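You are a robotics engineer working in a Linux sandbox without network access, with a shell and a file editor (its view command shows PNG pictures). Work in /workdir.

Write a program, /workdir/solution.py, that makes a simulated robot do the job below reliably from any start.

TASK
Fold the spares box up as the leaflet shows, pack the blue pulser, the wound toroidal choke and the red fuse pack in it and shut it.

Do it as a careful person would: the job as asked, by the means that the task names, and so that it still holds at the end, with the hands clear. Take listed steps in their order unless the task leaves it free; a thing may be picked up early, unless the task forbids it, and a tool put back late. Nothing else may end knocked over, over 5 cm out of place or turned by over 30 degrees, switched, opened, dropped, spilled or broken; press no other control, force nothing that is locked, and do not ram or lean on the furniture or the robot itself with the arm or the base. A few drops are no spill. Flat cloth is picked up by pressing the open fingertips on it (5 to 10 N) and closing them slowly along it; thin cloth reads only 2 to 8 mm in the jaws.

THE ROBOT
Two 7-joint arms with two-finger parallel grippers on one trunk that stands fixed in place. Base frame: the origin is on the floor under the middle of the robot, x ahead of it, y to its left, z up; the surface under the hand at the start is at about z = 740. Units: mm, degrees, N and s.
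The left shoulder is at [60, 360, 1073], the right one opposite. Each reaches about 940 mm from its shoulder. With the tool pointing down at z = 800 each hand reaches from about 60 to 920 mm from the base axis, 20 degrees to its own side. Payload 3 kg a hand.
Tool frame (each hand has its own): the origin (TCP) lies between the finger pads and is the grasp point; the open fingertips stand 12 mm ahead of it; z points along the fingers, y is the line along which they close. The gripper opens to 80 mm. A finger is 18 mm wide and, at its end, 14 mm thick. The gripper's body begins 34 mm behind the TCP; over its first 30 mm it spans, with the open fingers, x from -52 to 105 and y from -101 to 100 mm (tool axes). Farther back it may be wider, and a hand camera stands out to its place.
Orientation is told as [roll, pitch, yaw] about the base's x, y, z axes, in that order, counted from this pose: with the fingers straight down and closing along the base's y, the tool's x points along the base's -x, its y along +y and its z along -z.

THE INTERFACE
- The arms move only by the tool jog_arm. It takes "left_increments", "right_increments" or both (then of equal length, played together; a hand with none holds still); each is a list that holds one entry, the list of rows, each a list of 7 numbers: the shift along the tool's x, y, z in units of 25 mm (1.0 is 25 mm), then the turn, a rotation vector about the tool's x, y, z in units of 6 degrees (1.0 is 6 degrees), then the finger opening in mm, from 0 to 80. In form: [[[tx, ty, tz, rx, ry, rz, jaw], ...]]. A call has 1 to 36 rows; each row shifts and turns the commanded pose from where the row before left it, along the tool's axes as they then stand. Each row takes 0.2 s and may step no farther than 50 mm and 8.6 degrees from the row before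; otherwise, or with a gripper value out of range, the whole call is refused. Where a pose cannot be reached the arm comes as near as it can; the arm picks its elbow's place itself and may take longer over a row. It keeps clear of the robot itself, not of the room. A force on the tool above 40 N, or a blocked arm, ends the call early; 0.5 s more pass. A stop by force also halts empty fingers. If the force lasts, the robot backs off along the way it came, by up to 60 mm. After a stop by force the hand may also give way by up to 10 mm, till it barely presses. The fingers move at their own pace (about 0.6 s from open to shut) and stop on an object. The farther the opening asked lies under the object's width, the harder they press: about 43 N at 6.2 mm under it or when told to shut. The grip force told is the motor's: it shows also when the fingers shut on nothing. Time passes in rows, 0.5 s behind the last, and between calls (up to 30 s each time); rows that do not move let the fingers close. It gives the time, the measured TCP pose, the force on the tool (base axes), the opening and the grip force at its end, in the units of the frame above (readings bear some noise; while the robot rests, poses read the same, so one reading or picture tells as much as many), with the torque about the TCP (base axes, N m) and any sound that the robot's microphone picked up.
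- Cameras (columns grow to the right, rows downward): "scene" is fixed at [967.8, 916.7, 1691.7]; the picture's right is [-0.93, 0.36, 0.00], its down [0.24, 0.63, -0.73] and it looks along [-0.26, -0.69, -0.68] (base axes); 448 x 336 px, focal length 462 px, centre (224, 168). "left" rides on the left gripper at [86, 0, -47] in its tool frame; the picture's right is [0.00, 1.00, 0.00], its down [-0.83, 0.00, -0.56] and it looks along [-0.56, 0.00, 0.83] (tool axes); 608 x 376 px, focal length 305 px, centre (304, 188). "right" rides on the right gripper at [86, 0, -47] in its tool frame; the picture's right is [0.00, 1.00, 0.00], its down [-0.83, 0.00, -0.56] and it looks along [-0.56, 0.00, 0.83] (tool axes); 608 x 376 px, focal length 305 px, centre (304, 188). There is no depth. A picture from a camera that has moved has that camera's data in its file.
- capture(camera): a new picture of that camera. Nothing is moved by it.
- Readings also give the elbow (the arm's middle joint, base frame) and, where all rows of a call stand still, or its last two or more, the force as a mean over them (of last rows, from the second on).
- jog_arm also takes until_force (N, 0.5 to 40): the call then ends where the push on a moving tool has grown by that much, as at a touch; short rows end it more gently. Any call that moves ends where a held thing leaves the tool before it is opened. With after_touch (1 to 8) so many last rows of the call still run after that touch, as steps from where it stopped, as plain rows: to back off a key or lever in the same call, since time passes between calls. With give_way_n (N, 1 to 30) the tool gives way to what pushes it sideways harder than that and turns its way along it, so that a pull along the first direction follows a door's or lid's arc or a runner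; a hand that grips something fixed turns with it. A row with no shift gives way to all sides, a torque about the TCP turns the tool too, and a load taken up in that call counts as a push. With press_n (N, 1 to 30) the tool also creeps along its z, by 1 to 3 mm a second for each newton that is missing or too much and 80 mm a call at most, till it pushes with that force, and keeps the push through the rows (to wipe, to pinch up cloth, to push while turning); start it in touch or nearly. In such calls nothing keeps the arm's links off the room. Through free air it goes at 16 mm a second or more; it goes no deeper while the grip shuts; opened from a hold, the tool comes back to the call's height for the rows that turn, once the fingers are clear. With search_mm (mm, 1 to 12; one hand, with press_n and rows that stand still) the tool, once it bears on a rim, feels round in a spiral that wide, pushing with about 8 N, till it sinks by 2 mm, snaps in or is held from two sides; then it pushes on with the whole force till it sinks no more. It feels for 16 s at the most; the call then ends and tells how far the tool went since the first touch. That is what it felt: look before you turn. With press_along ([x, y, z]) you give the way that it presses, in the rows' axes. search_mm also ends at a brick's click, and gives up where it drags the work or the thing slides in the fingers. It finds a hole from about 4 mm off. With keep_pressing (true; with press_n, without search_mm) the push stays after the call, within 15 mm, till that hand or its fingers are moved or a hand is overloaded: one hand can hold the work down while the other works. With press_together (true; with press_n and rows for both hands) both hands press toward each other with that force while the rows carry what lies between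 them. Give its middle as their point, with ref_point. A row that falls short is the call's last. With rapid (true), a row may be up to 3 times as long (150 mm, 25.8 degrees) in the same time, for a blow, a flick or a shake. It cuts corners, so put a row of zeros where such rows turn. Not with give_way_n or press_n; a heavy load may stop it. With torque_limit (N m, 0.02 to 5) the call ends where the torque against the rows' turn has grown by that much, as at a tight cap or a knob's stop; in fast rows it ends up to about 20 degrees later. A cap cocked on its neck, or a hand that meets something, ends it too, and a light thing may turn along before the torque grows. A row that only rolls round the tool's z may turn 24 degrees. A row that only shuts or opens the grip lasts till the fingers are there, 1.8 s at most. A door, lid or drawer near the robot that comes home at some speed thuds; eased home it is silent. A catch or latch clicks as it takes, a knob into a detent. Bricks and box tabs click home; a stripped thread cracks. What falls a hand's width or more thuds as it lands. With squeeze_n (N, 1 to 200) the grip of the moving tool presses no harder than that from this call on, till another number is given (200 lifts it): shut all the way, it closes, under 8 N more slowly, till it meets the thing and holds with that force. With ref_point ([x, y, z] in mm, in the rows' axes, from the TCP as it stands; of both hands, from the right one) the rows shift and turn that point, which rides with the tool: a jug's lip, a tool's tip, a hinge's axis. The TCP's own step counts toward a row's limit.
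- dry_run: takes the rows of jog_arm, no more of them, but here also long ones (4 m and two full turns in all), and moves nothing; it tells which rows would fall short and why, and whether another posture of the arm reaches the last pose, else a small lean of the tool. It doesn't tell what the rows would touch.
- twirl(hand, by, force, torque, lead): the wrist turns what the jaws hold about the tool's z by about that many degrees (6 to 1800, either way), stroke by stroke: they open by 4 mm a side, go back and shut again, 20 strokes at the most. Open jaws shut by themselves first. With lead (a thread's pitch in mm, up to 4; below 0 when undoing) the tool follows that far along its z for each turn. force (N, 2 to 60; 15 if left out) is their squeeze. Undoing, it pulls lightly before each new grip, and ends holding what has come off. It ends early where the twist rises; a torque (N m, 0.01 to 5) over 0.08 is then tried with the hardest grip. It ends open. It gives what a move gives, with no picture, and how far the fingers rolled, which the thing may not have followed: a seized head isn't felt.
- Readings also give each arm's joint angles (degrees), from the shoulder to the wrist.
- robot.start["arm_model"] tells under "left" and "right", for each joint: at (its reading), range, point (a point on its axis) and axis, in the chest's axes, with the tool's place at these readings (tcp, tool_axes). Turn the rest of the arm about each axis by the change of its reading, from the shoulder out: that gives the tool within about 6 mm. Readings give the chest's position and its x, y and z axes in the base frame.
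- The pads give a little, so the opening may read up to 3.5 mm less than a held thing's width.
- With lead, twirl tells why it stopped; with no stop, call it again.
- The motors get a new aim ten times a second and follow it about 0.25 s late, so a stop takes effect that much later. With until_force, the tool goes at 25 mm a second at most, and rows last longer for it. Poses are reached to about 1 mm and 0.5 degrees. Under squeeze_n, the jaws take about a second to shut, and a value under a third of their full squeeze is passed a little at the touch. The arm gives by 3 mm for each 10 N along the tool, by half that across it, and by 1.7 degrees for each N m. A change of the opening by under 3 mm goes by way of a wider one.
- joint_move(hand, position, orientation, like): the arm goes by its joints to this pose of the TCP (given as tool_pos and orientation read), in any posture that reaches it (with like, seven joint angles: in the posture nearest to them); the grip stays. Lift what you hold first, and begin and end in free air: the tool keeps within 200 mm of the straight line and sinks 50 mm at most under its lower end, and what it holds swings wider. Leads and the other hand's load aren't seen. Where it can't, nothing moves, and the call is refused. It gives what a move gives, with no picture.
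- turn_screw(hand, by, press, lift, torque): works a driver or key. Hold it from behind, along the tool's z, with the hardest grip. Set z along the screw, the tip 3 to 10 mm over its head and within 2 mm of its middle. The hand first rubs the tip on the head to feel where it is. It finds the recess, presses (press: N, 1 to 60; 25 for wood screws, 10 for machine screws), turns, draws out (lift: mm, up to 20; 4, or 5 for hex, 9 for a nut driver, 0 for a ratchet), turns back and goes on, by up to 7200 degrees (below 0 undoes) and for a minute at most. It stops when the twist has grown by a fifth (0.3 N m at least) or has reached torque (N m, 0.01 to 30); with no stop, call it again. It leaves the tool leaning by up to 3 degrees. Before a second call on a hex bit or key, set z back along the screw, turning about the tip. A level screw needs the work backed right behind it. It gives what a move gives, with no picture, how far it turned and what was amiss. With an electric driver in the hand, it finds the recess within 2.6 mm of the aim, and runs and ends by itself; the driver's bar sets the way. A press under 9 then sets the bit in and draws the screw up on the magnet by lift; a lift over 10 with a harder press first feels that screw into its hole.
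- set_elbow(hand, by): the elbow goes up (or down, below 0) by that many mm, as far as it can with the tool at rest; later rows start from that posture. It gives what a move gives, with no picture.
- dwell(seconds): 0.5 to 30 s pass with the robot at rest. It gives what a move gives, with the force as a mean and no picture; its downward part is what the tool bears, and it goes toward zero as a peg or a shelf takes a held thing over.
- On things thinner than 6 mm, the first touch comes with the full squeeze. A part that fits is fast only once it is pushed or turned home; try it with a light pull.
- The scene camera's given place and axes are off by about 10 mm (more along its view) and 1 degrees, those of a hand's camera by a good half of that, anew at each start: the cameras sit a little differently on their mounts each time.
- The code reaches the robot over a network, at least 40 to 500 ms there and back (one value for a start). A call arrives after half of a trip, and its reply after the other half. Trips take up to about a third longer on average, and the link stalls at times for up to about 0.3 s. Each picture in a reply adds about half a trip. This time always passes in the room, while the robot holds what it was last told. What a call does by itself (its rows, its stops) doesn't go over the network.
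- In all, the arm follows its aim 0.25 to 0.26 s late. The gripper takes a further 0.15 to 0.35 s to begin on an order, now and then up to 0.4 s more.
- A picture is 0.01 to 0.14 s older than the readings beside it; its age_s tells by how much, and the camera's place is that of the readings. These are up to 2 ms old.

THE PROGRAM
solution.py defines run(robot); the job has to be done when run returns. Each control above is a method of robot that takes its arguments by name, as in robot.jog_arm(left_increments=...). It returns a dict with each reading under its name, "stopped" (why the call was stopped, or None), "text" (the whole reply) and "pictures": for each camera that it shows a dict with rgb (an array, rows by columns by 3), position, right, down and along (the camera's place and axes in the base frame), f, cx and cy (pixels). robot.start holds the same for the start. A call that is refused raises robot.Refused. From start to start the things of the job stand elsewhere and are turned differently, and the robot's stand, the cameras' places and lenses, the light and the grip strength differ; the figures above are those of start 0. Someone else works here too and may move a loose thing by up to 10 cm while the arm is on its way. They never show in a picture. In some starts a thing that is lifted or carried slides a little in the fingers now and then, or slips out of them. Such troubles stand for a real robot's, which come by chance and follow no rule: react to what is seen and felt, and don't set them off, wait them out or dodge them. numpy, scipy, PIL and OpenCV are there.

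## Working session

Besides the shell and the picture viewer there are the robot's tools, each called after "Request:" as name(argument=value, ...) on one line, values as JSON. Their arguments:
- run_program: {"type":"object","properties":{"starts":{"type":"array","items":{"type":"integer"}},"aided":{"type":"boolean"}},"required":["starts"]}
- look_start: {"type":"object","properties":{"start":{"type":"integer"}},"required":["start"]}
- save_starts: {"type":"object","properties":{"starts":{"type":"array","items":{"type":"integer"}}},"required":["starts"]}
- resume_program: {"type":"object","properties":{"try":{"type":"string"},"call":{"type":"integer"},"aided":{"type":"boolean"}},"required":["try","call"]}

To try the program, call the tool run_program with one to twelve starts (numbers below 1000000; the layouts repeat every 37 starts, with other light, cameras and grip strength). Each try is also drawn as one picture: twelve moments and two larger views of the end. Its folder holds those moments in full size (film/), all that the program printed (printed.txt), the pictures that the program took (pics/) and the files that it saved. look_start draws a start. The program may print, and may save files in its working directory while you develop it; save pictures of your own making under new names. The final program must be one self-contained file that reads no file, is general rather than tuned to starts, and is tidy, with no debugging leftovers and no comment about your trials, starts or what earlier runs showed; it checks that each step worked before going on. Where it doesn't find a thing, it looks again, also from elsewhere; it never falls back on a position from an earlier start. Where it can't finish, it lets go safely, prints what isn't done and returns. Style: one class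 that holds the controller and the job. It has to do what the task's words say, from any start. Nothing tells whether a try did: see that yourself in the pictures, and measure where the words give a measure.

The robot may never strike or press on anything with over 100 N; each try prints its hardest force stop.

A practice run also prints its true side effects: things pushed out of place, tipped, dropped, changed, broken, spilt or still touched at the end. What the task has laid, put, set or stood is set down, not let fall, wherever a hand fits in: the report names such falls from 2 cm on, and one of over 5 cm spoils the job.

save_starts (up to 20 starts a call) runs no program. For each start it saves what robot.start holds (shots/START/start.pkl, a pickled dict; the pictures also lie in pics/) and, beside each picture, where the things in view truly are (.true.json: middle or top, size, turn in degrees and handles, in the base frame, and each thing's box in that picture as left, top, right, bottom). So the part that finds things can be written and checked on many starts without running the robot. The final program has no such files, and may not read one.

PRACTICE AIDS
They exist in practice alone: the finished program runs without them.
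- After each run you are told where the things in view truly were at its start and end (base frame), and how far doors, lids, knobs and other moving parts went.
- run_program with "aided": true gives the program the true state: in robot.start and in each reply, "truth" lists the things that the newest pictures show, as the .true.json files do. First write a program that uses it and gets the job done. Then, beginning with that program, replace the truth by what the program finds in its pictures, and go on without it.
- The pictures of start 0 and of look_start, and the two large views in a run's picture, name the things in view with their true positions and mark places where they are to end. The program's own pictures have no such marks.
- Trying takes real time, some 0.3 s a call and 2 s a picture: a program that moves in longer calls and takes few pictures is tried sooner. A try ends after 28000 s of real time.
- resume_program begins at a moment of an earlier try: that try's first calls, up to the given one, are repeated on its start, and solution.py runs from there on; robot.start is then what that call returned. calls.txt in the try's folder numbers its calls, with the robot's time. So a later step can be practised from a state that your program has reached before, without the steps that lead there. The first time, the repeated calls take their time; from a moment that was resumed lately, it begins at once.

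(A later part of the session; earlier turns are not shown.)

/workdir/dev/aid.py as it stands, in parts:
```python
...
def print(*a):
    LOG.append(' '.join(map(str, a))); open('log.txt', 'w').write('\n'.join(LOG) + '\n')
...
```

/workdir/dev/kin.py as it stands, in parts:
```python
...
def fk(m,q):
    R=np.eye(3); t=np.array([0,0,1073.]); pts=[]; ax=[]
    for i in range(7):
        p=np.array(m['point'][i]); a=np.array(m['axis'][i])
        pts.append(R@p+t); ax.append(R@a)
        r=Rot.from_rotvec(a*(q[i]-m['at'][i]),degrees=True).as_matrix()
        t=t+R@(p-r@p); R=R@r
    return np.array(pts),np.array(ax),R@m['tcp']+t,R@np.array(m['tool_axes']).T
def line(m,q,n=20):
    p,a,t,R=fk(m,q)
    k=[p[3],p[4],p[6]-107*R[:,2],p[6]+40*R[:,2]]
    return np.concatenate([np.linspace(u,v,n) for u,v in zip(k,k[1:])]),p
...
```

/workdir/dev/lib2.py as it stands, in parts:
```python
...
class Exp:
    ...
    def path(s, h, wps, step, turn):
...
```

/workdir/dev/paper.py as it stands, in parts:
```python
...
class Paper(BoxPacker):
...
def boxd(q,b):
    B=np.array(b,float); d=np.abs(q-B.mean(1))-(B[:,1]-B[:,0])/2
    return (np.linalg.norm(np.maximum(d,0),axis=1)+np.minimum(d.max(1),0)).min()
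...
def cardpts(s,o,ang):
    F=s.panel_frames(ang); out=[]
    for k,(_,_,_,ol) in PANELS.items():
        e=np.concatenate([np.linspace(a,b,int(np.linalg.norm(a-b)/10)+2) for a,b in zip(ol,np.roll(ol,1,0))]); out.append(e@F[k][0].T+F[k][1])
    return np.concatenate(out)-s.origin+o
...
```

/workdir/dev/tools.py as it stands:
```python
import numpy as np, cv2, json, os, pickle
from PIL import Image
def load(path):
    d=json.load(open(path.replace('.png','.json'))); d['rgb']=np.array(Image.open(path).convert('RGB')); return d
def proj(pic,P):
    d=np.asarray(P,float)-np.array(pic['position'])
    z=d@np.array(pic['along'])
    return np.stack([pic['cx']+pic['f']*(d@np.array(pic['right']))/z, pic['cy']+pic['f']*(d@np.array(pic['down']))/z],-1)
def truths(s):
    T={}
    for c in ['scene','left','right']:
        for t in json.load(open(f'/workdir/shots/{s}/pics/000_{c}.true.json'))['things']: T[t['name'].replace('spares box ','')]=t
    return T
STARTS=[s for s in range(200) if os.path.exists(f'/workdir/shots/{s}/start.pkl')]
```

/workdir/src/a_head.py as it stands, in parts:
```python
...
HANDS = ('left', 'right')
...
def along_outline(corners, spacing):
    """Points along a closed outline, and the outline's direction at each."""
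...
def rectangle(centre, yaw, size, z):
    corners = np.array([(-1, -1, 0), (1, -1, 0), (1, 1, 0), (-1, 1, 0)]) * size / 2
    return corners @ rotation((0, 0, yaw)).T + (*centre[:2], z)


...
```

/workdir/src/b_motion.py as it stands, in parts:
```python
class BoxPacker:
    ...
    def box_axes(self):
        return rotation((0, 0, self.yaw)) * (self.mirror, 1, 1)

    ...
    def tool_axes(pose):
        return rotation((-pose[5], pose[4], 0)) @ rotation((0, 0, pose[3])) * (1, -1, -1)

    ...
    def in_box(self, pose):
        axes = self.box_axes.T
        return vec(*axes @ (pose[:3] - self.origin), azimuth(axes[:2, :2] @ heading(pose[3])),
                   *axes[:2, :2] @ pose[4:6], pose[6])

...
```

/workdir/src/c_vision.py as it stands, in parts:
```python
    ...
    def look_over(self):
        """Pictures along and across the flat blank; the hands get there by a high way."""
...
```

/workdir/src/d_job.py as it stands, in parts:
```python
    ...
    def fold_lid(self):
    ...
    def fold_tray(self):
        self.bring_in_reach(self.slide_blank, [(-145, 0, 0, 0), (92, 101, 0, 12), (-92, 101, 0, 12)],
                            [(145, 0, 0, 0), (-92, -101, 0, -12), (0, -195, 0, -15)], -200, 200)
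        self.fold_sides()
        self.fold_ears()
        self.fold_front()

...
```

```bash
cd /workdir && for s in 11 13 17 25 32; do echo == $s; grep yaw runs/081_start$s/log.txt; grep shut_lid runs/081_start$s/log.txt | head -14 | sed 's/  */ /g' | cut -c1-190; done; cat dev/tk.py; ls runs/081_start32 runs/081_start32/film
```

```text
== 11
yaw -19 [593.   60.6 740. ] left 1 err[ 0.  -0.4  0.2] 
#282 shut_lid t649 A[ -7.6 279.8 56.7] F[ 1 0 -1] w40 B[ 7.7 -90.1 24.9] F[0 0 0] w50 | flipr=0
#283 shut_lid t652 A[ -7.6 89.4 173.2] F[1 1 0] w40 | box=[-1 0]1t0 BW=84 LID=8
#284 shut_lid t654 A[ -8.1 15.3 132.9] F[0 1 1] w40 | box=[-1 -1]1t0 BW=90 LID=40
#285 shut_lid t656 B[ 7.8 -143.5 72.3] F[1 0 0] w30 | box=[-1 -1]-0t0 LB=90
#286 shut_lid t658 A[ -8.4 -14.5 89.4] F[0 0 1] w40 | box=[-2 -2]-0t0 LID=67
#287 shut_lid t662 B[ 8.6 -82.2 61.6] F[ 1 -5 -5] w30 | box=[-1 -2]1t0 LID=65 FL=81 er=5
#288 shut_lid t664 B[ 6.9 -67.4 61.3] F[ 1 -3 -4] w30 | box=[ 0 -3]-0t0 FL=110
#289 shut_lid t667 A[ -8. -18. 80.6] F[1 2 3] w40 | box=[-2 -2]1t0 LID=73 FL=123 el=3
#290 shut_lid t668 A[ -8.3 -19.8 71.4] F[-1 3 4] w40 B[ 7.7 -75.6 60.5] F[ 0 -4 -2] w30 | box=[-2 -1]1t0 LID=79 FL=107
#291 shut_lid t670 B[ 7.1 -138.7 61.5] F[0 1 0] w30 | box=[-2 -2]1t0 LID=81 FL=95
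#292 shut_lid t674 A[ -8.2 -22.5 54.1] F[ 0 -1 1] w40 | LID=91 FL=89
#293 shut_lid t675 A[ -8.7 -23. 75. ] F[0 0 0] w40 | 
== 13
yaw 282 [488.2  21.2 740. ] left 1 err[-0.8  0.2 -0.7] 
#234 shut_lid t544 A[-20.5 256.7 90.1] F[0 0 0] w40 B[ 21.3 -89.3 24.1] F[0 0 0] w50 | er=-7
#235 shut_lid t547 A[-19.9 89.5 175.3] F[0 0 0] w40 | BW=86 LID=6
#236 shut_lid t549 A[-20.1 16.7 134.5] F[0 1 0] w40 | box=[2 0]1t0 LB=90 BW=90 LID=39
#237 shut_lid t551 B[ 20.6 -143.9 72.1] F[0 1 0] w30 | box=[ 2 -1]1t0
#238 shut_lid t553 A[-20. -15.1 89.9] F[0 1 0] w39 | box=[ 1 -2]1t0 LID=67
#239 shut_lid t556 B[ 20.2 -82.9 61.7] F[-1 -5 -5] w30 | FL=75
#240 shut_lid t557 B[ 21. -69.8 60.1] F[ 0 -6 -10] w30 | box=[ 3 -1]1t0 LID=65 FL=96
#241 shut_lid t558 A[-19.7 -11.5 92.7] F[0 2 2] w39 | box=[ 2 -1]1t0 LID=68 FL=99 // stopped in row 4 (left hand): th
#242 shut_lid t561 A[-19.9 -17.1 80.1] F[1 3 5] w39 B[ 20.6 -66.6 62.9] F[ 1 -3 -4] w30 | LID=74 FL=120
#243 shut_lid t562 A[-19.8 -19.3 71.8] F[-2 2 5] w39 B[ 20.8 -75.4 60.5] F[ 1 -4 -2] w30 | box=[ 3 -1]2t0 LID=79 FL=104
#244 shut_lid t564 B[ 19.7 -136.1 61.8] F[0 0 0] w30 | LID=81 FL=95
#245 shut_lid t568 A[-20.3 -23.1 53.9] F[0 0 1] w39 | box=[ 2 -1]2t0 LID=91 FL=89
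#246 shut_lid t569 A[-19.9 -22.5 74.2] F[0 0 0] w39 | 
== 17
yaw -24 [503.3  60.9 740. ] left 1 err[0.3 0.9 0. ] 
#240 shut_lid t529 A[ -8.9 275.2 58.9] F[ 0 0 -1] w40 B[ 7.4 -89.4 24.8] F[-1 -1 0] w50 | box=[ 0 -1]-0t0 er=7
#241 shut_lid t532 A[ -7.1 91. 173.5] F[0 1 0] w40 | BW=84 LID=8
#242 shut_lid t534 A[ -7.2 17.7 134.3] F[0 1 0] w40 | box=[-1 -1]-0t0 BW=90 LID=38
#243 shut_lid t536 B[ 8. -142.1 70. ] F[0 0 0] w30 | LB=90
#244 shut_lid t538 A[ -7. -14.1 89.7] F[0 1 1] w40 | box=[-1 -2]-0t0 LID=67
#245 shut_lid t540 B[ 9. -93.5 66.4] F[ 0 0 -1] w30 | // stopped in row 8 (left hand): the arm was blocked (hand on something outside); the commanded pose is now the measured one
#246 shut_lid t542 B[ 8.1 -90.1 65.1] F[ 2 -6 -3] w30 A[ -7.2 -12.8 91.4] F[-3 6 7] w40 | FL=63 er=5 // right hand out of reach, approached as far as the arm can: row 6 (row 6: the arm would
#252 shut_lid t556 A[ -7.1 149.1 162.4] F[0 0 0] w40 B[ 5.8 -90.2 27.1] F[1 0 0] w50 | er=7
#253 shut_lid t559 A[ -7.9 87.8 173.1] F[0 0 0] w40 | box=[0 0]-0t0
#254 shut_lid t562 A[ -7.8 15.7 134.3] F[0 1 3] w40 | box=[ 0 -1]-0t0 LID=83 FL=72
#255 shut_lid t563 B[ 5.4 -142.5 73. ] F[0 0 0] w30 | box=[-1 -1]-0t0
#256 shut_lid t565 A[ -9.2 -15.7 87.5] F[-1 0 0] w40 | BW=8 el=2
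#257 shut_lid t568 B[ 6.6 -83.2 66.2] F[1 0 0] w30 | er=5 // right hand out of reach, approached as far as the arm can: row 9 (row 9: the arm would meet the other arm; short by 3.0 mm and 0.
#258 shut_lid t568 B[ 6.5 -83.2 66.3] F[ 0 0 -1] w30 | // right hand out of reach, approached as far as the arm can: row 1 (row 1: the arm would meet the other arm; short by 6.0 mm and 0.0 d
== 25
yaw 280 [540.9 -36.7 740. ] left 1 err[-0.1  0.3 -0.3] 
#262 shut_lid t638 A[-18.3 290.1 37.7] F[1 0 0] w40 B[ 16.3 -89.7 26.8] F[0 1 0] w50 | er=-15
#263 shut_lid t641 A[-18.5 89.6 166.5] F[1 1 0] w40 | box=[0 0]0t0 LB=89 BW=83 LID=9 el=3
#264 shut_lid t643 A[-17.7 17.5 124.4] F[0 0 1] w40 | BW=90 LID=42
#265 shut_lid t646 B[ 15.5 -142. 72.1] F[1 0 0] w30 | box=[ 0 -1]0t0 RB=90 er=-12
#266 shut_lid t648 A[-17.4 -12.7 79.8] F[0 1 0] w40 | box=[ 0 -4]0t0 LID=72
#267 shut_lid t650 B[ 16.5 -80.5 64.9] F[ 0 -2 -1] w30 | FL=98
#268 shut_lid t652 B[ 15.9 -66.3 64.7] F[ 0 -3 -1] w30 | FL=125
#269 shut_lid t654 A[-16.8 -12.3 73.6] F[-3 6 13] w40 | box=[ 1 -5]0t0 BW=86 LID=80 FL=128
#270 shut_lid t656 A[-17.8 -12. 79.6] F[1 1 2] w40 | box=[ 0 -3]0t0 LID=77 FL=120 er=-14
#271 shut_lid t657 B[ 15.7 -60.9 65.5] F[ 0 -4 0] w30 | box=[ 0 -2]0t0 FL=130
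#272 shut_lid t659 A[-17.2 -11.9 76.7] F[-3 7 18] w40 | box=[ 1 -3]0t0 LID=79
#273 shut_lid t661 A[-17.2 -11.5 79.6] F[0 3 3] w40 | box=[ 0 -1]0t0
#274 shut_lid t662 B[ 16.3 -55.9 65.5] F[ 1 -7 -1] w30 | box=[1 2]0t0 LID=77
#275 shut_lid t664 A[-16.6 -10.2 78.2] F[-5 8 21] w40 | box=[1 3]0t0
== 32
yaw -16 [547.    2.4 740. ] left 1 err[-0.  -0.6 -0.5] 
#250 shut_lid t550 A[ -6.4 277.5 58. ] F[ 0 -1 0] w40 B[ 7.9 -92. 24.3] F[0 0 0] w50 | er=-7 flipr=0
#251 shut_lid t553 A[ -6.4 89.2 173.3] F[0 1 0] w40 | box=[0 0]1t0 BW=84 LID=8
#252 shut_lid t556 A[ -6.6 16.3 133.4] F[2 1 0] w40 | box=[ 0 -3]1t0 BW=90 LID=38
#253 shut_lid t557 B[ 8.4 -143.8 71.4] F[1 1 1] w30 | box=[ 0 -4]1t0 LB=90 er=-5
#254 shut_lid t559 A[ -7. -15.5 88.9] F[-1 2 2] w40 | box=[ 0 -6]1t0 LID=66
#255 shut_lid t564 B[ 8. -94.3 65.8] F[-1 -3 -1] w30 | box=[ 1 -6]1t0 FL=64 er=5 // right hand out of reach, approached as far as the arm can: row 7 (row 7: the arm would meet the other arm;
#261 shut_lid t576 A[ -7. 152.8 161.7] F[0 0 0] w40 B[ 7.3 -91.2 26.1] F[ 0 0 -1] w50 | er=6 flipr=0
#262 shut_lid t579 A[ -7.6 87.7 172.1] F[1 0 0] w40 | 
#263 shut_lid t581 A[ -7.8 15.6 133.8] F[0 0 4] w40 | LID=79 FL=93
#264 shut_lid t583 B[ 8.1 -144.8 72.3] F[ 0 1 -1] w30 | 
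#265 shut_lid t585 A[ -8.4 -15.8 87.9] F[ 0 -1 -1] w40 | BW=8
#266 shut_lid t588 B[ 7.4 -82.3 64.8] F[0 0 0] w30 | 
#267 shut_lid t589 B[ 7.1 -72.9 64.6] F[ 0 -1 0] w30 | // stopped in row 3 (left hand): the arm was blocked (arm near the other arm); the commanded pose is now the measured one
#273 shut_lid t601 A[ -8.4 248.6 92.2] F[0 0 0] w40 B[ 7.6 -91. 25.4] F[ 0 0 -1] w50 | er=7
import sys; sys.path.insert(0,'/workdir/dev')
from vis import *
for run in sys.argv[1:]:
    d=glob.glob(f'/workdir/runs/{run}*')[0]; R=[pickle.loads(r) for r in pickle.load(open(d+'/records.pkl','rb'))]
    ns=[int(l.split()[0][1:]) for l in open(d+'/log.txt') if ' shut_lid t' in l][4:9]; print(run)
    for r in R:
        if r['n'] in ns:
            T=r['T']; b=T['spares box']; A=rotation((0,0,b['yaw'])); o=vec(*b['centre'][:2],740); f=lambda p:((np.array(p)-o)@A)[1:]
            a=r['true']; th=a['back wall']+a['lid']; c=f(T['flap']['centre']); h=heading(th+a['flap']); st=r['state']
            print(' ',r['n'],f"th{th:.0f} FL{a['flap']:.0f} crease",c-19.9*h,'tip',c+19.9*h,'corner',f(r['meas'][st['tray_hand']][:3])+9*heading(25),'push',f(r['meas'][st['lid_hand']][:3]))
runs/081_start32:
calls.txt
film
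film.png
log.txt
pics
printed.txt
records.pkl
solution.py

runs/081_start32/film:
00_0s.png
01_28s.png
02_68s.png
03_94s.png
04_133s.png
05_171s.png
06_248s.png
07_308s.png
08_392s.png
09_476s.png
10_592s.png
11_636s.png
```

```bash
cd /workdir && cat > /tmp/k1.py <<'E'
import sys; sys.path.insert(0,'/workdir/dev')
from kin import *
for st,ql,qr in ((17,[32,23,8,127,38,32,-111],[163,-29,-126,150,44,-14,-80]),(32,[23,34,19,111,20,31,-90],[-26,26,49,146,40,0,-92]),(22,[-9,31,28,138,-39,9,-11],[-109,-50,142,106,61,45,-121]),(25,[22,13,17,125,-40,34,-9],[-99,-25,150,147,116,2,-72])):
    M=pickle.load(open(f'/workdir/shots/{st}/start.pkl','rb'))['arm_model']
    print(st)
    for h,q in (('left',ql),('right',qr)):
        p,a,t,R=fk(M[h],q); print(h,'elbow',p[3],'wrist',p[4],p[5],'j7',p[6],'tcp',t,'ax6',(a[5]*100).round())
    a,_=line(M['left'],ql); b,_=line(M['right'],qr); dd=np.linalg.norm(a[:,None]-b,axis=2); i,j=np.unravel_index(dd.argmin(),dd.shape); print(dd.min(),i,j)
np.set_printoptions(precision=2)
for h in M: 
    for k,v in M[h].items(): print(h,k,np.array(v).round(2).tolist())
E
python3 /tmp/k1.py
```

```text
17
left elbow [ 222.  245. 1332.] wrist [ 417.   65. 1042.] [ 417.   65. 1042.] j7 [483.  17. 930.] tcp [464. -16. 838.] ax6 [  8.  93. -35.]
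right elbow [ 267. -353. 1326.] wrist [ 323. -148.  996.] [ 323. -148.  996.] j7 [ 428. -134.  907.] tcp [448. -96. 816.] ax6 [24. 88. 41.]
130.82240086236072 59 59
32
left elbow [ 272.  241. 1291.] wrist [ 471.   19. 1036.] [ 471.   19. 1036.] j7 [539. -50. 937.] tcp [527. -85. 845.] ax6 [ 34.  86. -37.]
right elbow [ 255. -386. 1333.] wrist [ 392. -215. 1007.] [ 392. -215. 1007.] j7 [ 490. -207.  909.] tcp [ 505. -167.  819.] ax6 [35. 83. 42.]
134.95781147778152 59 59
22
left elbow [ 288.  357. 1306.] wrist [433. 229. 964.] [433. 229. 964.] j7 [494. 141. 875.] tcp [501. 124. 777.] ax6 [80. 60. -4.]
right elbow [ 200. -108. 1226.] wrist [486. -18. 973.] [486. -18. 973.] j7 [566.  -6. 860.] tcp [558.  11. 762.] ax6 [ 9. 98. 17.]
150.34614600171454 59 59
25
left elbow [ 188.  282. 1363.] wrist [ 429.   71. 1136.] [ 429.   71. 1136.] j7 [ 499.   -4. 1042.] tcp [537.   5. 950.] ax6 [86. 32. 38.]
right elbow [ 132. -171. 1329.] wrist [285. -92. 976.] [285. -92. 976.] j7 [ 355. -163.  880.] tcp [ 381. -157.  784.] ax6 [84. 47. 26.]
237.79924220003102 50 26
left at [31.54, -14.25, 8.92, 137.59, 2.62, 56.52, 38.73]
left range [[-164.0, 164.0], [-99.0, 99.0], [-164.0, 164.0], [6.0, 174.0], [-164.0, 164.0], [-33.0, 179.0], [-209.0, 119.0]]
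left point [[60.0, 360.0, 0.0], [60.0, 360.0, 0.0], [-6.3, 400.7, 306.3], [54.3, 348.5, 326.3], [337.3, 116.6, 183.2], [337.3, 116.6, 183.2], [405.9, 61.6, 76.2]]
left axis [[0.0, 0.0, -1.0], [0.52, 0.85, 0.0], [0.21, -0.13, -0.97], [0.64, 0.76, 0.04], [-0.65, 0.52, 0.55], [0.63, 0.78, 0.0], [0.0, -0.0, 1.0]]Traceback (most recent call last):
  File "/tmp/k1.py", line 11, in <module>
    for k,v in M[h].items(): print(h,k,np.array(v).round(2).tolist())
                                       ~~~~~~~~~~~~~~~~~^^^
numpy._core._exceptions._UFuncOutputCastingError: Cannot cast ufunc 'multiply' output from dtype('float64') to dtype('bool') with casting rule 'same_kind'
```

View /workdir/runs/081_start32/film/10_592s.png

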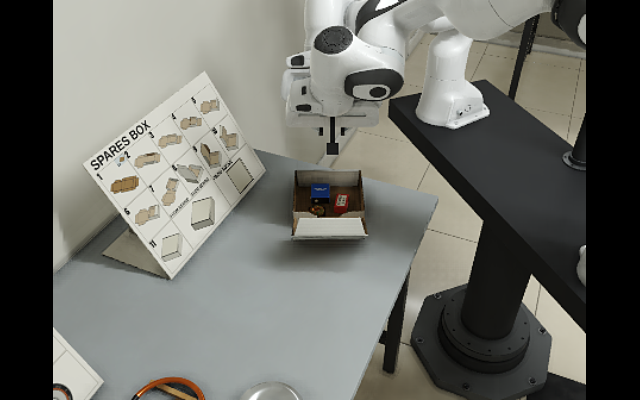

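```bash
cd /workdir && cat > /tmp/k2.py <<'E'
import sys; sys.path.insert(0,'/workdir/dev')
from vis import *
np.set_printoptions(precision=1,suppress=True,linewidth=200)
for st,ns in ((11,(286,287,288,289)),(17,(244,245,246,257)),(32,(254,255,266,267)),(13,(240,241)),(25,(274,))):
    R=[pickle.loads(r) for r in pickle.load(open(f'/workdir/runs/081_start{st}/records.pkl','rb'))]
    for r in R:
        if r['n'] in ns:
            s=BoxPacker.__new__(BoxPacker); s.__dict__.update(r['state'])
            print(st,r['n'],*(s.in_box(r['meas'][h]) for h in HANDS))
E
python3 /tmp/k2.py; sed -n '245,247p' runs/081_start17/calls.txt | cut -c1-300; cat runs/081_start17/printed.txt | tail -5 | cut -c1-300
```

```text
11 286 [ -8.4 -14.5  89.4  89.9   0.   21.7  40.1] [   7.7 -143.3   72.   -90.1   -0.   -25.1   29.8]
11 287 [ -7.2 -12.7  93.1  89.9  -0.1  21.7  40.1] [  8.6 -82.2  61.6 -90.2  -0.  -25.   29.8]
11 288 [ -7.  -13.2  93.9  89.9  -0.1  22.   40.1] [  6.9 -67.4  61.3 -90.1   0.  -24.9  29.7]
11 289 [ -8.  -18.   80.6  90.   -0.2  21.7  40. ] [  8.2 -67.1  63.2 -90.   -0.1 -25.   29.9]
17 244 [ -7.  -14.1  89.7  90.2  -0.1  22.1  40.2] [   7.9 -142.    70.1  -90.     0.   -25.    30.1]
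17 245 [ -6.6 -14.1  90.3  90.2  -0.1  22.1  40.2] [  9.  -93.5  66.4 -90.    0.  -25.   30.1]
17 246 [ -7.2 -12.8  91.4  90.1  -0.1  22.1  40.2] [  8.1 -90.1  65.1 -90.    0.  -24.9  29.5]
17 257 [ -9.3 -15.6  87.6  90.   -0.1  22.   40.2] [  6.6 -83.2  66.2 -90.1   0.  -25.   29.7]
32 254 [ -7.  -15.5  88.9  90.2  -0.2  21.8  39.7] [   8.6 -143.9   71.4  -89.9   -0.2  -25.2   29.7]
32 255 [ -6.8 -14.1  90.5  90.2  -0.2  21.8  39.7] [  8.  -94.3  65.8 -89.8  -0.1 -25.1  29.7]
32 266 [ -8.5 -15.4  87.9  89.9  -0.2  22.   39.7] [  7.4 -82.3  64.8 -90.1  -0.1 -25.1  29.8]
32 267 [ -8.3 -15.2  87.8  89.9  -0.2  22.   39.7] [  7.1 -72.9  64.6 -90.1  -0.2 -25.1  29.8]
13 240 [-19.5 -10.8  96.1  90.4  -0.4  22.1  39.4] [ 21.  -69.8  60.1 -89.8  -0.5 -24.8  30.1]
13 241 [-19.7 -11.5  92.7  90.4  -0.4  22.4  39.4] [ 21.2 -70.6  60.  -89.7  -0.6 -24.7  30. ]
25 274 [-17.1  -9.9  80.8  89.9  -0.1  18.9  39.7] [ 16.3 -55.9  65.5 -90.   -0.1 -25.1  30.4]
245 539.8 s jog_arm
246 542.2 s jog_arm
247 544.8 s jog_arm
```

```bash
cd /workdir && head -12 runs/079_start32/log.txt | cut -c1-500; tail -22 runs/079_start32/solution.py | cut -c1-260 | grep -v pickle.loads; cat dev/ed.py; cat dev/ALL
```

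```text
1 -40 0.45 left hand would fall short: row 15, 16, 17, 18, 19 (row 15:   [-9.0, -24.0, -16.0] degrees about the base axes)
1 -40 0.33 left hand would fall short: row 16, 17, 18, 19 (row 16: the   [-9.0, -26.0, -12.0] degrees about the base axes)
1 0 0.45 left hand would fall short: row 15, 16, 17, 18, 19 (row 15:   no clear posture reaches the last pose from here)
1 0 0.33 left hand would fall short: row 15, 16, 17, 18, 19 (row 15:  by [-13.0, 25.0, 8.0] degrees about the base axes)
2 -40 0.45 left hand would fall short: row 18, 19 (row 18: the arm woul  [-9.0, -24.0, -16.0] degrees about the base axes)
2 -40 0.33 left hand would fall short: row 18, 19 (row 18: the arm woul  [-9.0, -26.0, -12.0] degrees about the base axes)
2 0 0.45 left hand would fall short: row 15, 16, 17, 18, 19 (row 15:   no clear posture reaches the last pose from here)
2 0 0.33 left hand would fall short: row 16, 17, 18, 19 (row 16: the  by [-13.0, 25.0, 8.0] degrees about the base axes)
3 -40 0.45 left hand would fall short: row 16, 17, 18, 19 (row 16: the   [-9.0, -24.0, -16.0] degrees about the base axes)
3 -40 0.33 left hand would fall short: row 17, 18, 19 (row 17: the arm   [-9.0, -26.0, -12.0] degrees about the base axes)
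3 0 0.45 left hand would fall short: row 15, 16, 17, 18, 19 (row 15:   no clear posture reaches the last pose from here)
3 0 0.33 left hand would fall short: row 15, 16, 17, 18, 19 (row 15:  by [-13.0, 25.0, 8.0] degrees about the base axes)
    def locate(s, *a): super().locate(*a); s.dump()
class Aided(Logged):
    def survey(s, panels=()):
        for h in HANDS + ('scene',) * (s.free_z > 150): s.robot.capture(camera=h)
        s.origin, s.yaw, _ = s.true_pose(); s.angle.update(s.true_angles()); s.true_parts(); s.dump()
    def true_parts(s):
        T = s.robot.T; s.parts = {k: (vec(*T[k]['centre'][:2], TABLE), T[k]['yaw'], PARTS[k]) for k in PARTS if k in T}; s.leaflet = None
        if 'leaflet' in T: s.leaflet = (LEAFLET - (0, 96.5, 0)) @ rotation((0, 0, T['leaflet']['yaw'])).T + (*T['leaflet']['centre'][:2], TABLE)
    def locate(s, part, hand):
        s.robot.capture(camera=hand); s.true_parts(); s.dump()
    def find_all(s):
        s.origin, s.yaw, _ = s.true_pose(); s.first_origin = s.origin
        s.share_work()
        print('yaw', s.yaw, s.origin, s.lid_hand, s.mirror); s.dump()
        s.look_over(); s.true_parts(); s.dump()
    def look(s, h): s.robot.capture(camera=h)
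def run(robot):
    s = Logged(robot)
    try:
        exec("H={1:to(81,-50,28,az=-90,lx=0,ly=-18),2:to(81,-55,34,az=-90,lx=0,ly=-28),3:to(45,-76,30,az=0,lx=20,ly=0),4:to(45,-76,52,az=-90,lx=0,ly=-30),5:to(55,-76,52,az=-90,lx=15,ly=-25),6:to(45,-76,52,az=-90,lx=0,ly=-38)}\nfor (k,h),x,f in itertools.produc
    except Exception: print(traceback.format_exc()[-600:])
import glob
def rep(a,b,n=1):
    hits=[(p,open(p).read()) for p in glob.glob('/workdir/src/[a-e]_*.py')]; c=sum(t.count(a) for p,t in hits)
    assert c==n,(a,c)
    for p,t in hits:
        if a in t: open(p,'w').write(t.replace(a,b))
s.look_over(),s.fold_tray(),s.fold_lid(),s.pack(),setattr(s,"stage","shut"),s.shut_lid()
```

```bash
cd /workdir && grep yaw runs/081_start20/log.txt; dev/G 081_start20 104 121 260; ls runs/081_start20/film
```

```text
yaw 247 [503.1 -36.1 740. ] right -1 err[-0.9 -0.1 -0.6] 
#104 hold_and_reach t271 A[-16.9 329.8 4.9] F[0 0 0] w0 B[39.4 172.9 3.1] F[2 -5 15] w60 | box=[1 2]-0t0
#105 bear_on t273 B[39.4 174.1 2.9] F[1 -8 23] w60 | 
#106 skim_table t274 A[-16.2 329.6 4.] F[0 1 0] w0 | 
#107 bear_on t276 A[-18.3 324.5 6.4] F[1 12 0] w0 | FL=3
#108 lift_edge t278 A[-17.9 314.1 30.6] F[-3 7 2] w0 | FL=42
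#109 lift_edge t280 A[-15.9 331.4 4.3] F[-1 0 0] w0 | box=[1 5]-0t0 FL=17
#110 fold_panel t289 A[-17. 318.9 38.6] F[0 0 0] w0 | box=[2 6]-0t0 FL=67
#111 fold_panel t290 A[-17.5 330.8 40.3] F[0 0 0] w0 | 
#112 rise t291 B[37. 174.3 127.8] F[-1 1 0] w60 A[-16. 329.9 130.2] F[0 -1 -1] w0 | box=[1 5]-0t0
#114 fit q0.82 err[0.3 -1.5 -0.1] 
#115 station t300 B[46.2 192.6 130.2] F[0 1 0] w60 A[-132.5 200.1 130.2] F[0 0 0] w30 | box=[1 -1]0t0
#116 hold_and_reach t301 A[-131.3 199.2 20.3] F[0 -1 5] w30 B[49.3 191.9 24.8] F[-1 0 -1] w60 | // stopped in row 5 (right hand): t
#117 hold_and_reach t303 A[-133.3 199.1 20.] F[1 0 2] w33 B[48.3 191.4 19.9] F[1 0 -1] w60 | // stopped in row 7 (right hand): t
#118 hold_and_reach t306 A[-127.7 205.6 19.4] F[-2 1 36] w31 B[46.4 192.6 4.5] F[1 -7 17] w60 | box=[1 0]0t0
#119 skim_table t307 A[-127.5 206.6 19.5] F[1 -1 4] w30 | box=[1 1]0t0 // stopped in row 4 (right hand): t
#120 skim_table t314 A[-130.7 203. 19.7] F[-1 -2 6] w32 B[47.1 194.4 4.9] F[1 -2 5] w60 | // stopped in row 29 (right hand): 
#121 skim_table t316 A[-129.1 205.6 19.6] F[0 -1 5] w29 B[47.4 195.3 4.8] F[0 1 4] w60 | box=[2 2]0t0 // stopped in row 8 (right hand): t
folding a wing: a hand was stopped
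00_0s.png
01_23s.png
02_43s.png
03_65s.png
04_86s.png
05_113s.png
06_150s.png
07_181s.png
08_217s.png
09_260s.png
10_306s.png
11_347s.png
```

View /workdir/runs/081_start20/film.png

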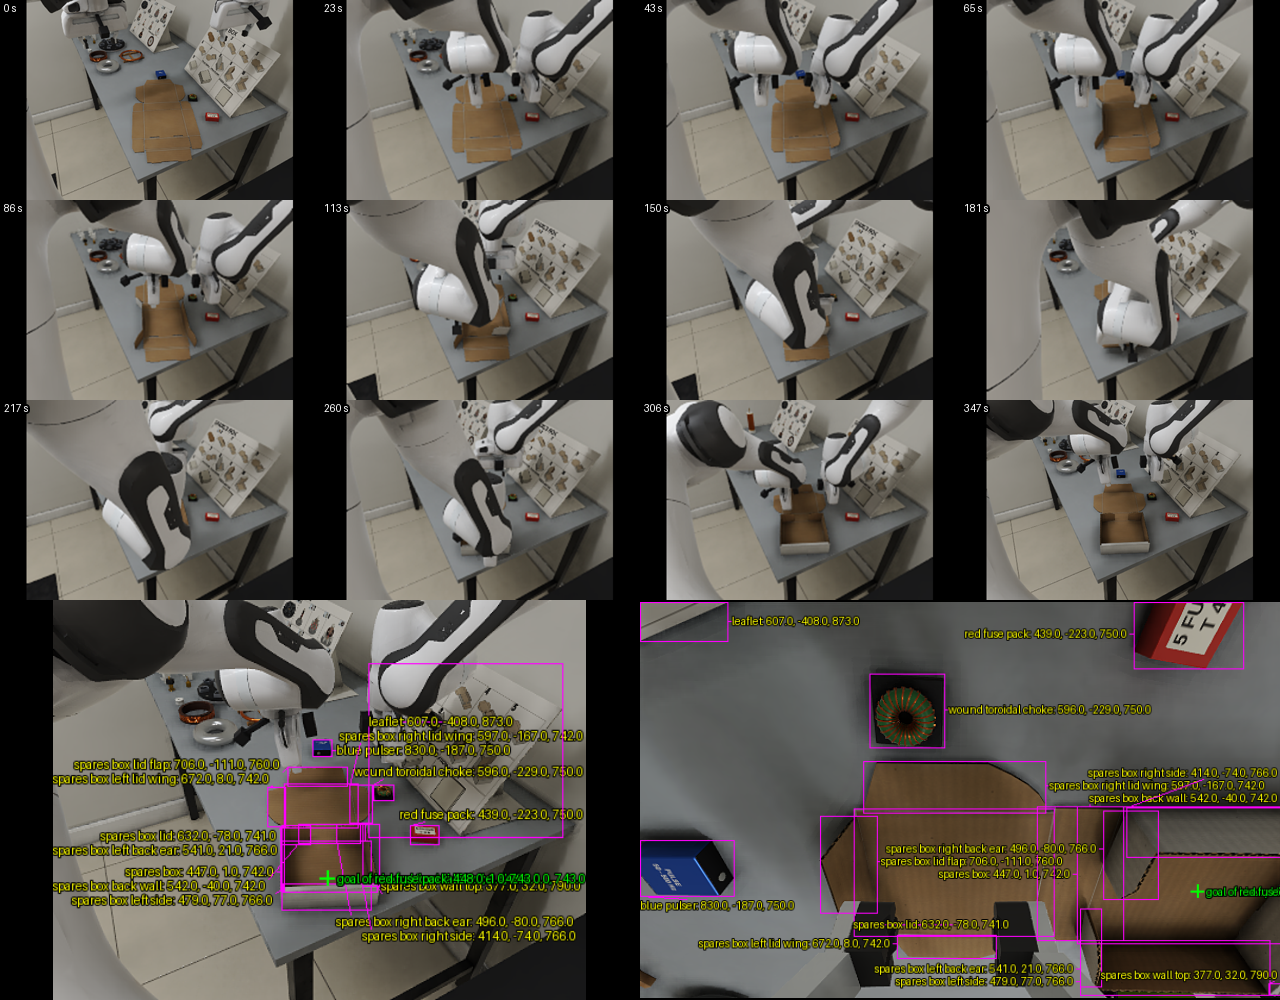

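```bash
cd /workdir && cat > dev/pp.py <<'E'
"""fingers and card against the parts, per stage"""
import sys; sys.path.insert(0,'/workdir/dev')
from paper import *
np.set_printoptions(precision=0,suppress=True,linewidth=200)
for n in [n for n in STARTS if n<37 or n==44]:
    s=Paper(n); P0={k:v for k,v in s.parts.items()}; rel=[(s.box_axes.T@(c-s.origin))[:2] for c,_,_ in P0.values()]
    pts={k:np.concatenate([along_outline(rectangle(c,y,z,740+h),5)[0] for h in (2,10,z[2])]) for k,(c,y,z) in P0.items()}
    o0=s.origin; s.look_over(); s.fold_tray(); o1=s.origin; s.fold_lid(); res={}; last=None
    for st,P,o,ang in s.track:
        key=(tuple(o),tuple(ang.values()))
        for k,q in pts.items():
            for h in HANDS:
                p=P[h]; sp=p[6]/2+14
                d=boxd(((q-p[:3])@s.tool_axes(p))*[1,1,-1],((-9,9),(-sp,sp),(0,46)))
                if d<res.get((st,k[0]),10): res[st,k[0]]=d
            if key!=last and last and key[0]!=last[0]:
                C=cardpts(s,o,ang); C=C[C[:,2]<762]
                d=min(np.linalg.norm((C+(np.array(last[0])-o)*f)[:,None,:2]-q[:len(q)//3,:2],axis=2).min() for f in np.linspace(0,.9,20))
                if d<res.get(('card',k[0]),6): res['card',k[0]]=d
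        last=key
    print(n,int(s.yaw),s.lid_hand[0],*rel,'slid',round((o1-o0)@s.box_axes[:,1]),round((s.origin-o0)@s.box_axes[:,1]),' '.join(f'{a}:{b}{v:.0f}' for (a,b),v in res.items()))
E
OMP_NUM_THREADS=1 python3 dev/pp.py | sed 's/\.//g; s/  */ /g; s/\[ /[/g'; grep yaw runs/081_start35/log.txt; dev/G 081_start35 98 113 230
```

```text
0 -38 l [175 157] [214 -291] [180 -108] slid 3 -158 
1 -91 l [210 223] [273 -101] [230 93] slid 3 -123 
2 -43 l [204 431] [223 -87] [202 1] slid 3 -73 
3 -59 l [158 268] [179 129] [198 -188] slid 3 -78 RW:w8
4 -90 l [181 51] [181 147] [213 -140] slid 3 -93 RSfo:b7
5 -66 l [241 258] [200 129] [204 -160] slid 3 -73 
6 -58 l [162 287] [202 -45] [208 137] slid 3 -73 
8 -43 l [181 353] [229 66] [207 -74] slid 3 -73 
9 -36 l [205 289] [183 -33] [160 -226] slid 3 -128 RSfo:w8
10 -86 l [194 325] [315 342] [196 104] slid 3 -73 
11 -19 l [223 219] [107 -230] [213 33] slid 3 -143 card:w1
12 -55 l [175 199] [270 -132] [202 -33] slid 3 -78 
13 -77 l [302 323] [231 32] [121 -197] slid 3 -73 
14 -71 l [268 296] [184 111] [178 -75] slid 3 -73 
15 -110 r [-132 327] [-185 121] [-236 -15] slid 3 -73 
16 -69 l [392 259] [178 140] [212 -20] slid 3 -73 
17 -24 l [298 387] [234 88] [205 -209] slid 3 -73 
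18 -48 l [203 9] [196 -114] [373 -134] slid 3 -140 
19 -102 l [119 424] [165 269] [225 -145] slid -17 -168 
20 -112 r [-18 349] [-146 148] [-198 10] slid 3 -73 card:b2 card:w5 LW:w-8
21 -72 l [246 111] [191 -0] [202 -92] slid 3 -73 RSfo:w7
22 -65 l [407 270] [216 71] [127 -195] slid 3 -73 
23 -70 l [221 -2] [176 267] [230 -96] slid 3 -73 
24 -62 l [190 108] [352 -22] [252 14] slid 3 -143 
25 -80 l [202 196] [179 109] [192 -316] slid 3 -113 RW:w7
26 -80 l [326 226] [202 25] [198 -157] slid 3 -73 
27 84 l [160 -193] [249 36] [237 160] slid 147 152 
28 -75 l [192 274] [39 -239] [112 -256] slid 3 -73 
29 -15 l [243 13] [191 -68] [-82 -242] slid 3 -140 card:r0
30 -77 l [14 361] [180 127] [264 -0] slid 3 -73 
31 -66 l [258 335] [199 120] [181 -32] slid 3 -73 
32 -16 l [172 -88] [206 178] [81 -248] slid 3 -73 RSfo:b8 RFE:b4
33 -67 l [313 335] [220 132] [224 32] slid 3 -73 
34 -32 l [174 5] [207 93] [102 -239] slid 3 -103 RSfo:b4
35 68 l [54 -277] [196 115] [187 0] slid 3 -73 RSfo:r5
36 -45 l [264 143] [228 -25] [185 -141] slid 3 -128 
44 -102 r [-76 439] [-194 171] [-262 -41] slid 3 -73 
yaw 68 [563.5 -85.3 740. ] left -1 err[-0.5  0.7 -0.1] 
#98 roll_front t262 B[22.1 -77.2 4.9] F[0 2 11] w23 | IW=76
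#99 roll_front t263 B[22. -77.3 5.] F[-1 -1 5] w23 | 
#100 roll_front t267 B[21.8 -77.3 5.] F[4 6 27] w23 | WT=86
#101 roll_front t268 B[21.8 -77.5 5.1] F[-1 -1 10] w22 | IW=79
#102 roll_front t271 B[23.7 -76. 9.1] F[1 0 1] w70 | box=[3 -11]1t0 LS=87 RS=88 LF=86 RF=87 FW=63 WT=64 IW=48
#103 rise t273 A[-19.7 112.6 129.8] F[0 -1 0] w61 B[23.9 -75.7 129.2] F[0 0 0] w70 | box=[6 -7]0t0 RF=85 FW=50 WT=56 IW=45
#105 fit q0.81 err[-1. 1. 0.2] 
#105 part pack True [0.4 -1.4 0.3] least0.86
#106 station t278 A[-0.3 78.8 129.7] F[0 1 1] w80 B[20.3 -187.6 130.5] F[-1 -1 1] w60 | box=[1 -1]-0t0
#107 hold_and_reach t281 B[23.9 -190.3 48.6] F[1 0 0] w60 A[0.5 76.1 50.] F[0 1 10] w79 | 
#108 bear_on t283 A[0.9 76. 49.7] F[-1 3 13] w79 | 
#109 roll_front t285 A[-1. 72.7 46.3] F[-4 1 10] w60 | box=[2 -1]-0t0 LS=92 RS=92 LF=89 RF=88 LB=88 RB=89
#110 roll_front t289 B[24.9 -80.9 41.5] F[4 0 4] w51 | box=[2 -2]-0t0 FW=64 WT=53 IW=68 // stopped in row 16 (right hand): 
#111 roll_front t291 B[22.5 -82.7 40.6] F[1 -1 5] w40 A[-1.4 72.5 47.1] F[-1 0 3] w61 | box=[1 -8]-0t0 RF=91 LB=80 RB=84 FW=69 WT=23 IW=99 // stopped in row 6 (right hand): t
#112 roll_front t293 B[22.1 -78.5 36.3] F[2 0 5] w45 A[-1.1 73.3 46.2] F[0 0 3] w61 | box=[1 -10]1t0 RF=97 LB=77 FW=74 WT=47 IW=76 // stopped in row 6 (right hand): t
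locking the inner wall: a hand was stopped
#113 rise t294 A[-1.4 71.9 129.4] F[0 0 0] w61 B[21.7 -77. 126.9] F[1 -1 0] w36 | box=[0 -17]1t17 LS=89 RS=89 RF=88 FW=68 WT=57 IW=61 BW=3 LID=3
```

```bash
cd /workdir && dev/G 081_start35 76 98 200; echo; for s in 11 20 25 32; do grep -E ' roll_front' runs/081_start$s/log.txt | sed 's/  */ /g; s/ e[lr]=-*[0-9]*//g' | cut -c1-170; echo; done
```

```text
#76 rise t207 A[-45.5 110.1 128.1] F[-1 0 0] w50 B[-1. -159.8 130.] F[0 0 0] w12 | box=[2 -2]-1t0
#78 fit q0.83 err[0. 0.5 0.4] 
#79 station t216 A[-45.6 113.3 130.5] F[0 0 0] w50 B[-0.2 -133.7 130.5] F[0 0 0] w60 | box=[0 0]-0t0
#80 hold_and_reach t219 B[1.1 -134.4 22.2] F[0 0 0] w60 A[-44.6 113.8 5.9] F[-2 8 21] w51 | 
#81 raise_front t227 B[0.7 -115.2 108.9] F[-1 0 -1] w70 | box=[1 -2]-0t0 FW=45 WT=44 IW=0
#82 rise t228 A[-44. 114.6 129.9] F[0 0 -1] w50 B[-0.3 -115. 127.9] F[-1 0 0] w70 | 
#84 fit q0.85 err[-0.4 1.3 0.6] 
#85 station t234 A[-1.2 78.4 130.1] F[-1 0 0] w80 B[23. -188.3 129.8] F[0 0 0] w60 | box=[1 -1]-1t0
#86 hold_and_reach t237 B[23.7 -188.6 48.7] F[0 1 0] w60 A[1.4 76.1 52.4] F[-2 2 13] w79 | LS=80
#87 roll_front t239 A[0.3 73. 46.9] F[-1 1 10] w60 | box=[0 -1]-1t0 LS=90 RS=87 LB=90 RB=92
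#88 roll_front t243 B[22.6 -69.7 13.6] F[-1 1 4] w36 | box=[1 -1]-1t0 RS=90 LF=90 RF=91 FW=90 WT=98 IW=49
#89 roll_front t245 B[23.2 -70.9 13.] F[1 4 5] w22 | RB=94 WT=96 IW=64
#90 roll_front t246 B[22.2 -73.1 14.8] F[0 6 11] w21 | box=[0 -3]0t0 LB=88 RB=91
#91 roll_front t248 B[21.8 -73.6 15.9] F[1 6 13] w21 | WT=94 IW=67
#92 roll_front t250 A[-19.3 114.9 80.1] F[-1 0 0] w61 | box=[0 -4]0t0 LB=81 RB=84 WT=92
#93 roll_front t251 B[21.9 -74.4 16.1] F[6 10 31] w20 | IW=70
#94 roll_front t254 B[21.5 -76.3 4.8] F[5 8 28] w25 | box=[0 -7]0t0 WT=90 IW=72
#95 roll_front t256 B[21.4 -76.4 4.9] F[-1 1 10] w24 | box=[-1 -8]0t0
#96 roll_front t257 B[22.2 -76.6 4.8] F[-1 0 5] w23 | box=[1 -7]0t0 WT=88 IW=74
#97 roll_front t260 B[22.2 -76.8 4.8] F[7 8 25] w24 | 
#98 roll_front t262 B[22.1 -77.2 4.9] F[0 2 11] w23 | IW=76

#94 roll_front t257 A[ 0.3 76.2 46. ] F[-1 2 9] w59 | LS=92 RS=89 LF=88 LB=86 RB=87
#95 roll_front t261 B[ -0.7 -69.2 12.9] F[-1 1 1] w37 | box=[ 1 -4]0t0 LF=90 RF=90 LB=82 RB=83 FW=88 WT=11 IW=130
#96 roll_front t263 B[ -0.4 -74.1 12.1] F[ 1 -5 0] w19 | box=[ 1 -4]0t1 FW=91 WT=33 IW=132
#97 roll_front t265 B[ 0. -76.5 10.9] F[ 1 -1 -1] w13 | box=[ 1 -3]0t0 RB=85 WT=46 IW=127
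#98 roll_front t266 B[ 1. -77.3 10.5] F[ 0 -4 0] w9 | box=[ 2 -1]0t0 LB=84 RB=87 WT=56 IW=123
#99 roll_front t268 A[-20.7 115. 80. ] F[-1 -1 1] w61 | box=[1 1]0t0 RS=91 RB=85 WT=58 IW=121
#100 roll_front t269 B[ 0.1 -75.4 9.4] F[ 1 -2 11] w9 | 
#101 roll_front t272 B[ 0.6 -73.9 6.8] F[-5 -9 28] w12 | LS=88 WT=69 IW=108
#102 roll_front t274 B[ 0.7 -74.3 6.8] F[-2 -2 14] w9 | box=[1 1]0t1 IW=110
#103 roll_front t276 B[ 0.7 -74.3 6.8] F[0 0 7] w9 | 
#104 roll_front t279 B[ 0.7 -73.3 5.7] F[-3 -4 25] w12 | box=[1 1]0t0 WT=82 IW=98 // heard: click, click
#105 roll_front t281 B[ 1.2 -74.1 5.6] F[ 0 1 11] w9 | box=[1 3]1t1
#106 roll_front t284 B[ -0.3 -75.7 8.6] F[ 0 -1 0] w70 | box=[0 0]0t0

#82 roll_front t222 A[ 0.9 76.8 47.3] F[-1 2 10] w60 | LS=87 RS=88 LB=88 RB=85
#83 roll_front t226 B[ 23.3 -70.9 13. ] F[0 0 4] w36 | box=[ 1 -3]-0t0 LF=90 RF=90 LB=84 RB=81 FW=90 WT=16 IW=130
#84 roll_front t228 B[ 22. -77.1 9.5] F[ 1 -1 -1] w16 | box=[ 1 -5]-0t0 LS=89 RS=90 LB=81 RB=78 WT=43 IW=128
#85 roll_front t230 B[ 21. -77.2 9.9] F[ 0 -1 1] w11 | box=[ 0 -3]1t0 LB=85 RB=81 WT=59 IW=120
#86 roll_front t231 B[ 21.7 -77.9 9.2] F[ 1 -4 0] w9 | box=[ 1 -2]-0t1
#87 roll_front t233 A[-21.4 113.7 80.2] F[0 0 0] w60 | box=[ 1 -1]-0t0 RB=83
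#88 roll_front t234 B[ 22. -76.9 8.1] F[ 0 -6 15] w9 | 
#89 roll_front t237 B[ 21. -75.5 6.7] F[ 4 -9 34] w11 | box=[ 0 -1]-0t0 WT=69 IW=110
#90 roll_front t239 B[ 20.8 -75. 6.4] F[ 2 -1 16] w9 | box=[0 1]-0t0 WT=75 IW=106
#91 roll_front t240 B[ 20.8 -75. 6.4] F[1 2 9] w9 | 
#92 roll_front t243 B[ 20.8 -74.6 5.2] F[ 2 -5 30] w10 | WT=84 IW=96 // heard: click, click
#93 roll_front t245 B[ 20.9 -74.8 5.1] F[-4 3 12] w9 | box=[0 1]-0t1 WT=86 IW=94
#94 roll_front t247 B[ 23.3 -76.8 8.9] F[-1 1 0] w70 | box=[ 2 -1]-0t0 WT=84

#83 roll_front t248 A[ 1.5 76.4 47. ] F[0 2 8] w60 | LS=87 RS=90 RF=86 LB=88 RB=85
#84 roll_front t252 B[ 16.9 -70.8 14.8] F[-1 0 2] w35 | box=[ 0 -7]-0t0 LS=90 LF=90 RF=90 LB=79 RB=76 FW=87 WT=13 IW=127
#85 roll_front t255 B[ 17.2 -74.2 10.6] F[-1 -3 0] w17 | box=[ 1 -3]-0t0 LB=85 RB=82 FW=91 WT=38 IW=130
#86 roll_front t258 B[ 16.6 -77.3 10. ] F[ 1 -3 0] w10 | box=[ 0 -3]-0t0 WT=57 IW=122
#87 roll_front t260 B[ 15.8 -75.6 11.7] F[ 0 -2 0] w9 | box=[1 0]-0t1 LB=90 RB=87 WT=60 IW=120
#88 roll_front t262 A[-18.9 113.8 80. ] F[0 1 0] w61 | box=[1 0]-0t0 LB=86 RB=84
#89 roll_front t263 B[ 15.7 -74. 10.1] F[ 3 -6 16] w9 | box=[0 2]-0t0
#90 roll_front t266 B[ 15.1 -72.9 5.2] F[ 0 -5 28] w11 | WT=85 IW=96 // heard: click, click
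#91 roll_front t268 B[ 15.4 -73. 5.2] F[-3 1 9] w9 | box=[-1 4]-0t1 IW=94
#92 roll_front t272 B[ 16.6 -74.7 9.5] F[-1 1 -1] w70 | box=[1 2]-0t0 FW=89

#84 roll_front t226 A[ 0.6 75.8 47.3] F[-1 2 10] w60 | LS=87 RS=86 LB=89 RB=87
#85 roll_front t230 B[ -0.9 -70.2 12.9] F[-1 1 1] w36 | box=[ 1 -5]0t0 RS=88 LF=90 RF=90 LB=84 RB=82 FW=89 WT=14 IW=128
#86 roll_front t232 B[ -0.7 -75.8 9.9] F[ 0 -2 -3] w14 | box=[ 0 -3]0t0 LS=89 LB=87 FW=91 WT=51 IW=126
#87 roll_front t234 B[ -0.7 -77.7 11. ] F[ 0 1 -1] w10 | box=[ 0 -3]0t1 RB=85 WT=59 IW=120
#88 roll_front t236 B[ 0.2 -78.2 11.8] F[-1 -5 0] w9 | box=[ 1 -3]0t1
#89 roll_front t237 A[-20.1 113.7 80.6] F[-1 0 0] w61 | box=[ 1 -2]0t0
#90 roll_front t238 B[ 0. -76.8 9.8] F[-2 -3 13] w9 | box=[ 1 -1]0t0
#91 roll_front t242 B[ 0.7 -75.6 5.7] F[-2 -6 27] w11 | WT=80 IW=99 // heard: click, click
#92 roll_front t243 B[ 0.8 -75.2 5.7] F[-1 -1 10] w9 | box=[2 1]0t1 WT=82
#93 roll_front t246 B[ -0.9 -76. 8.5] F[1 0 0] w70 | box=[0 0]0t0 WT=80
```

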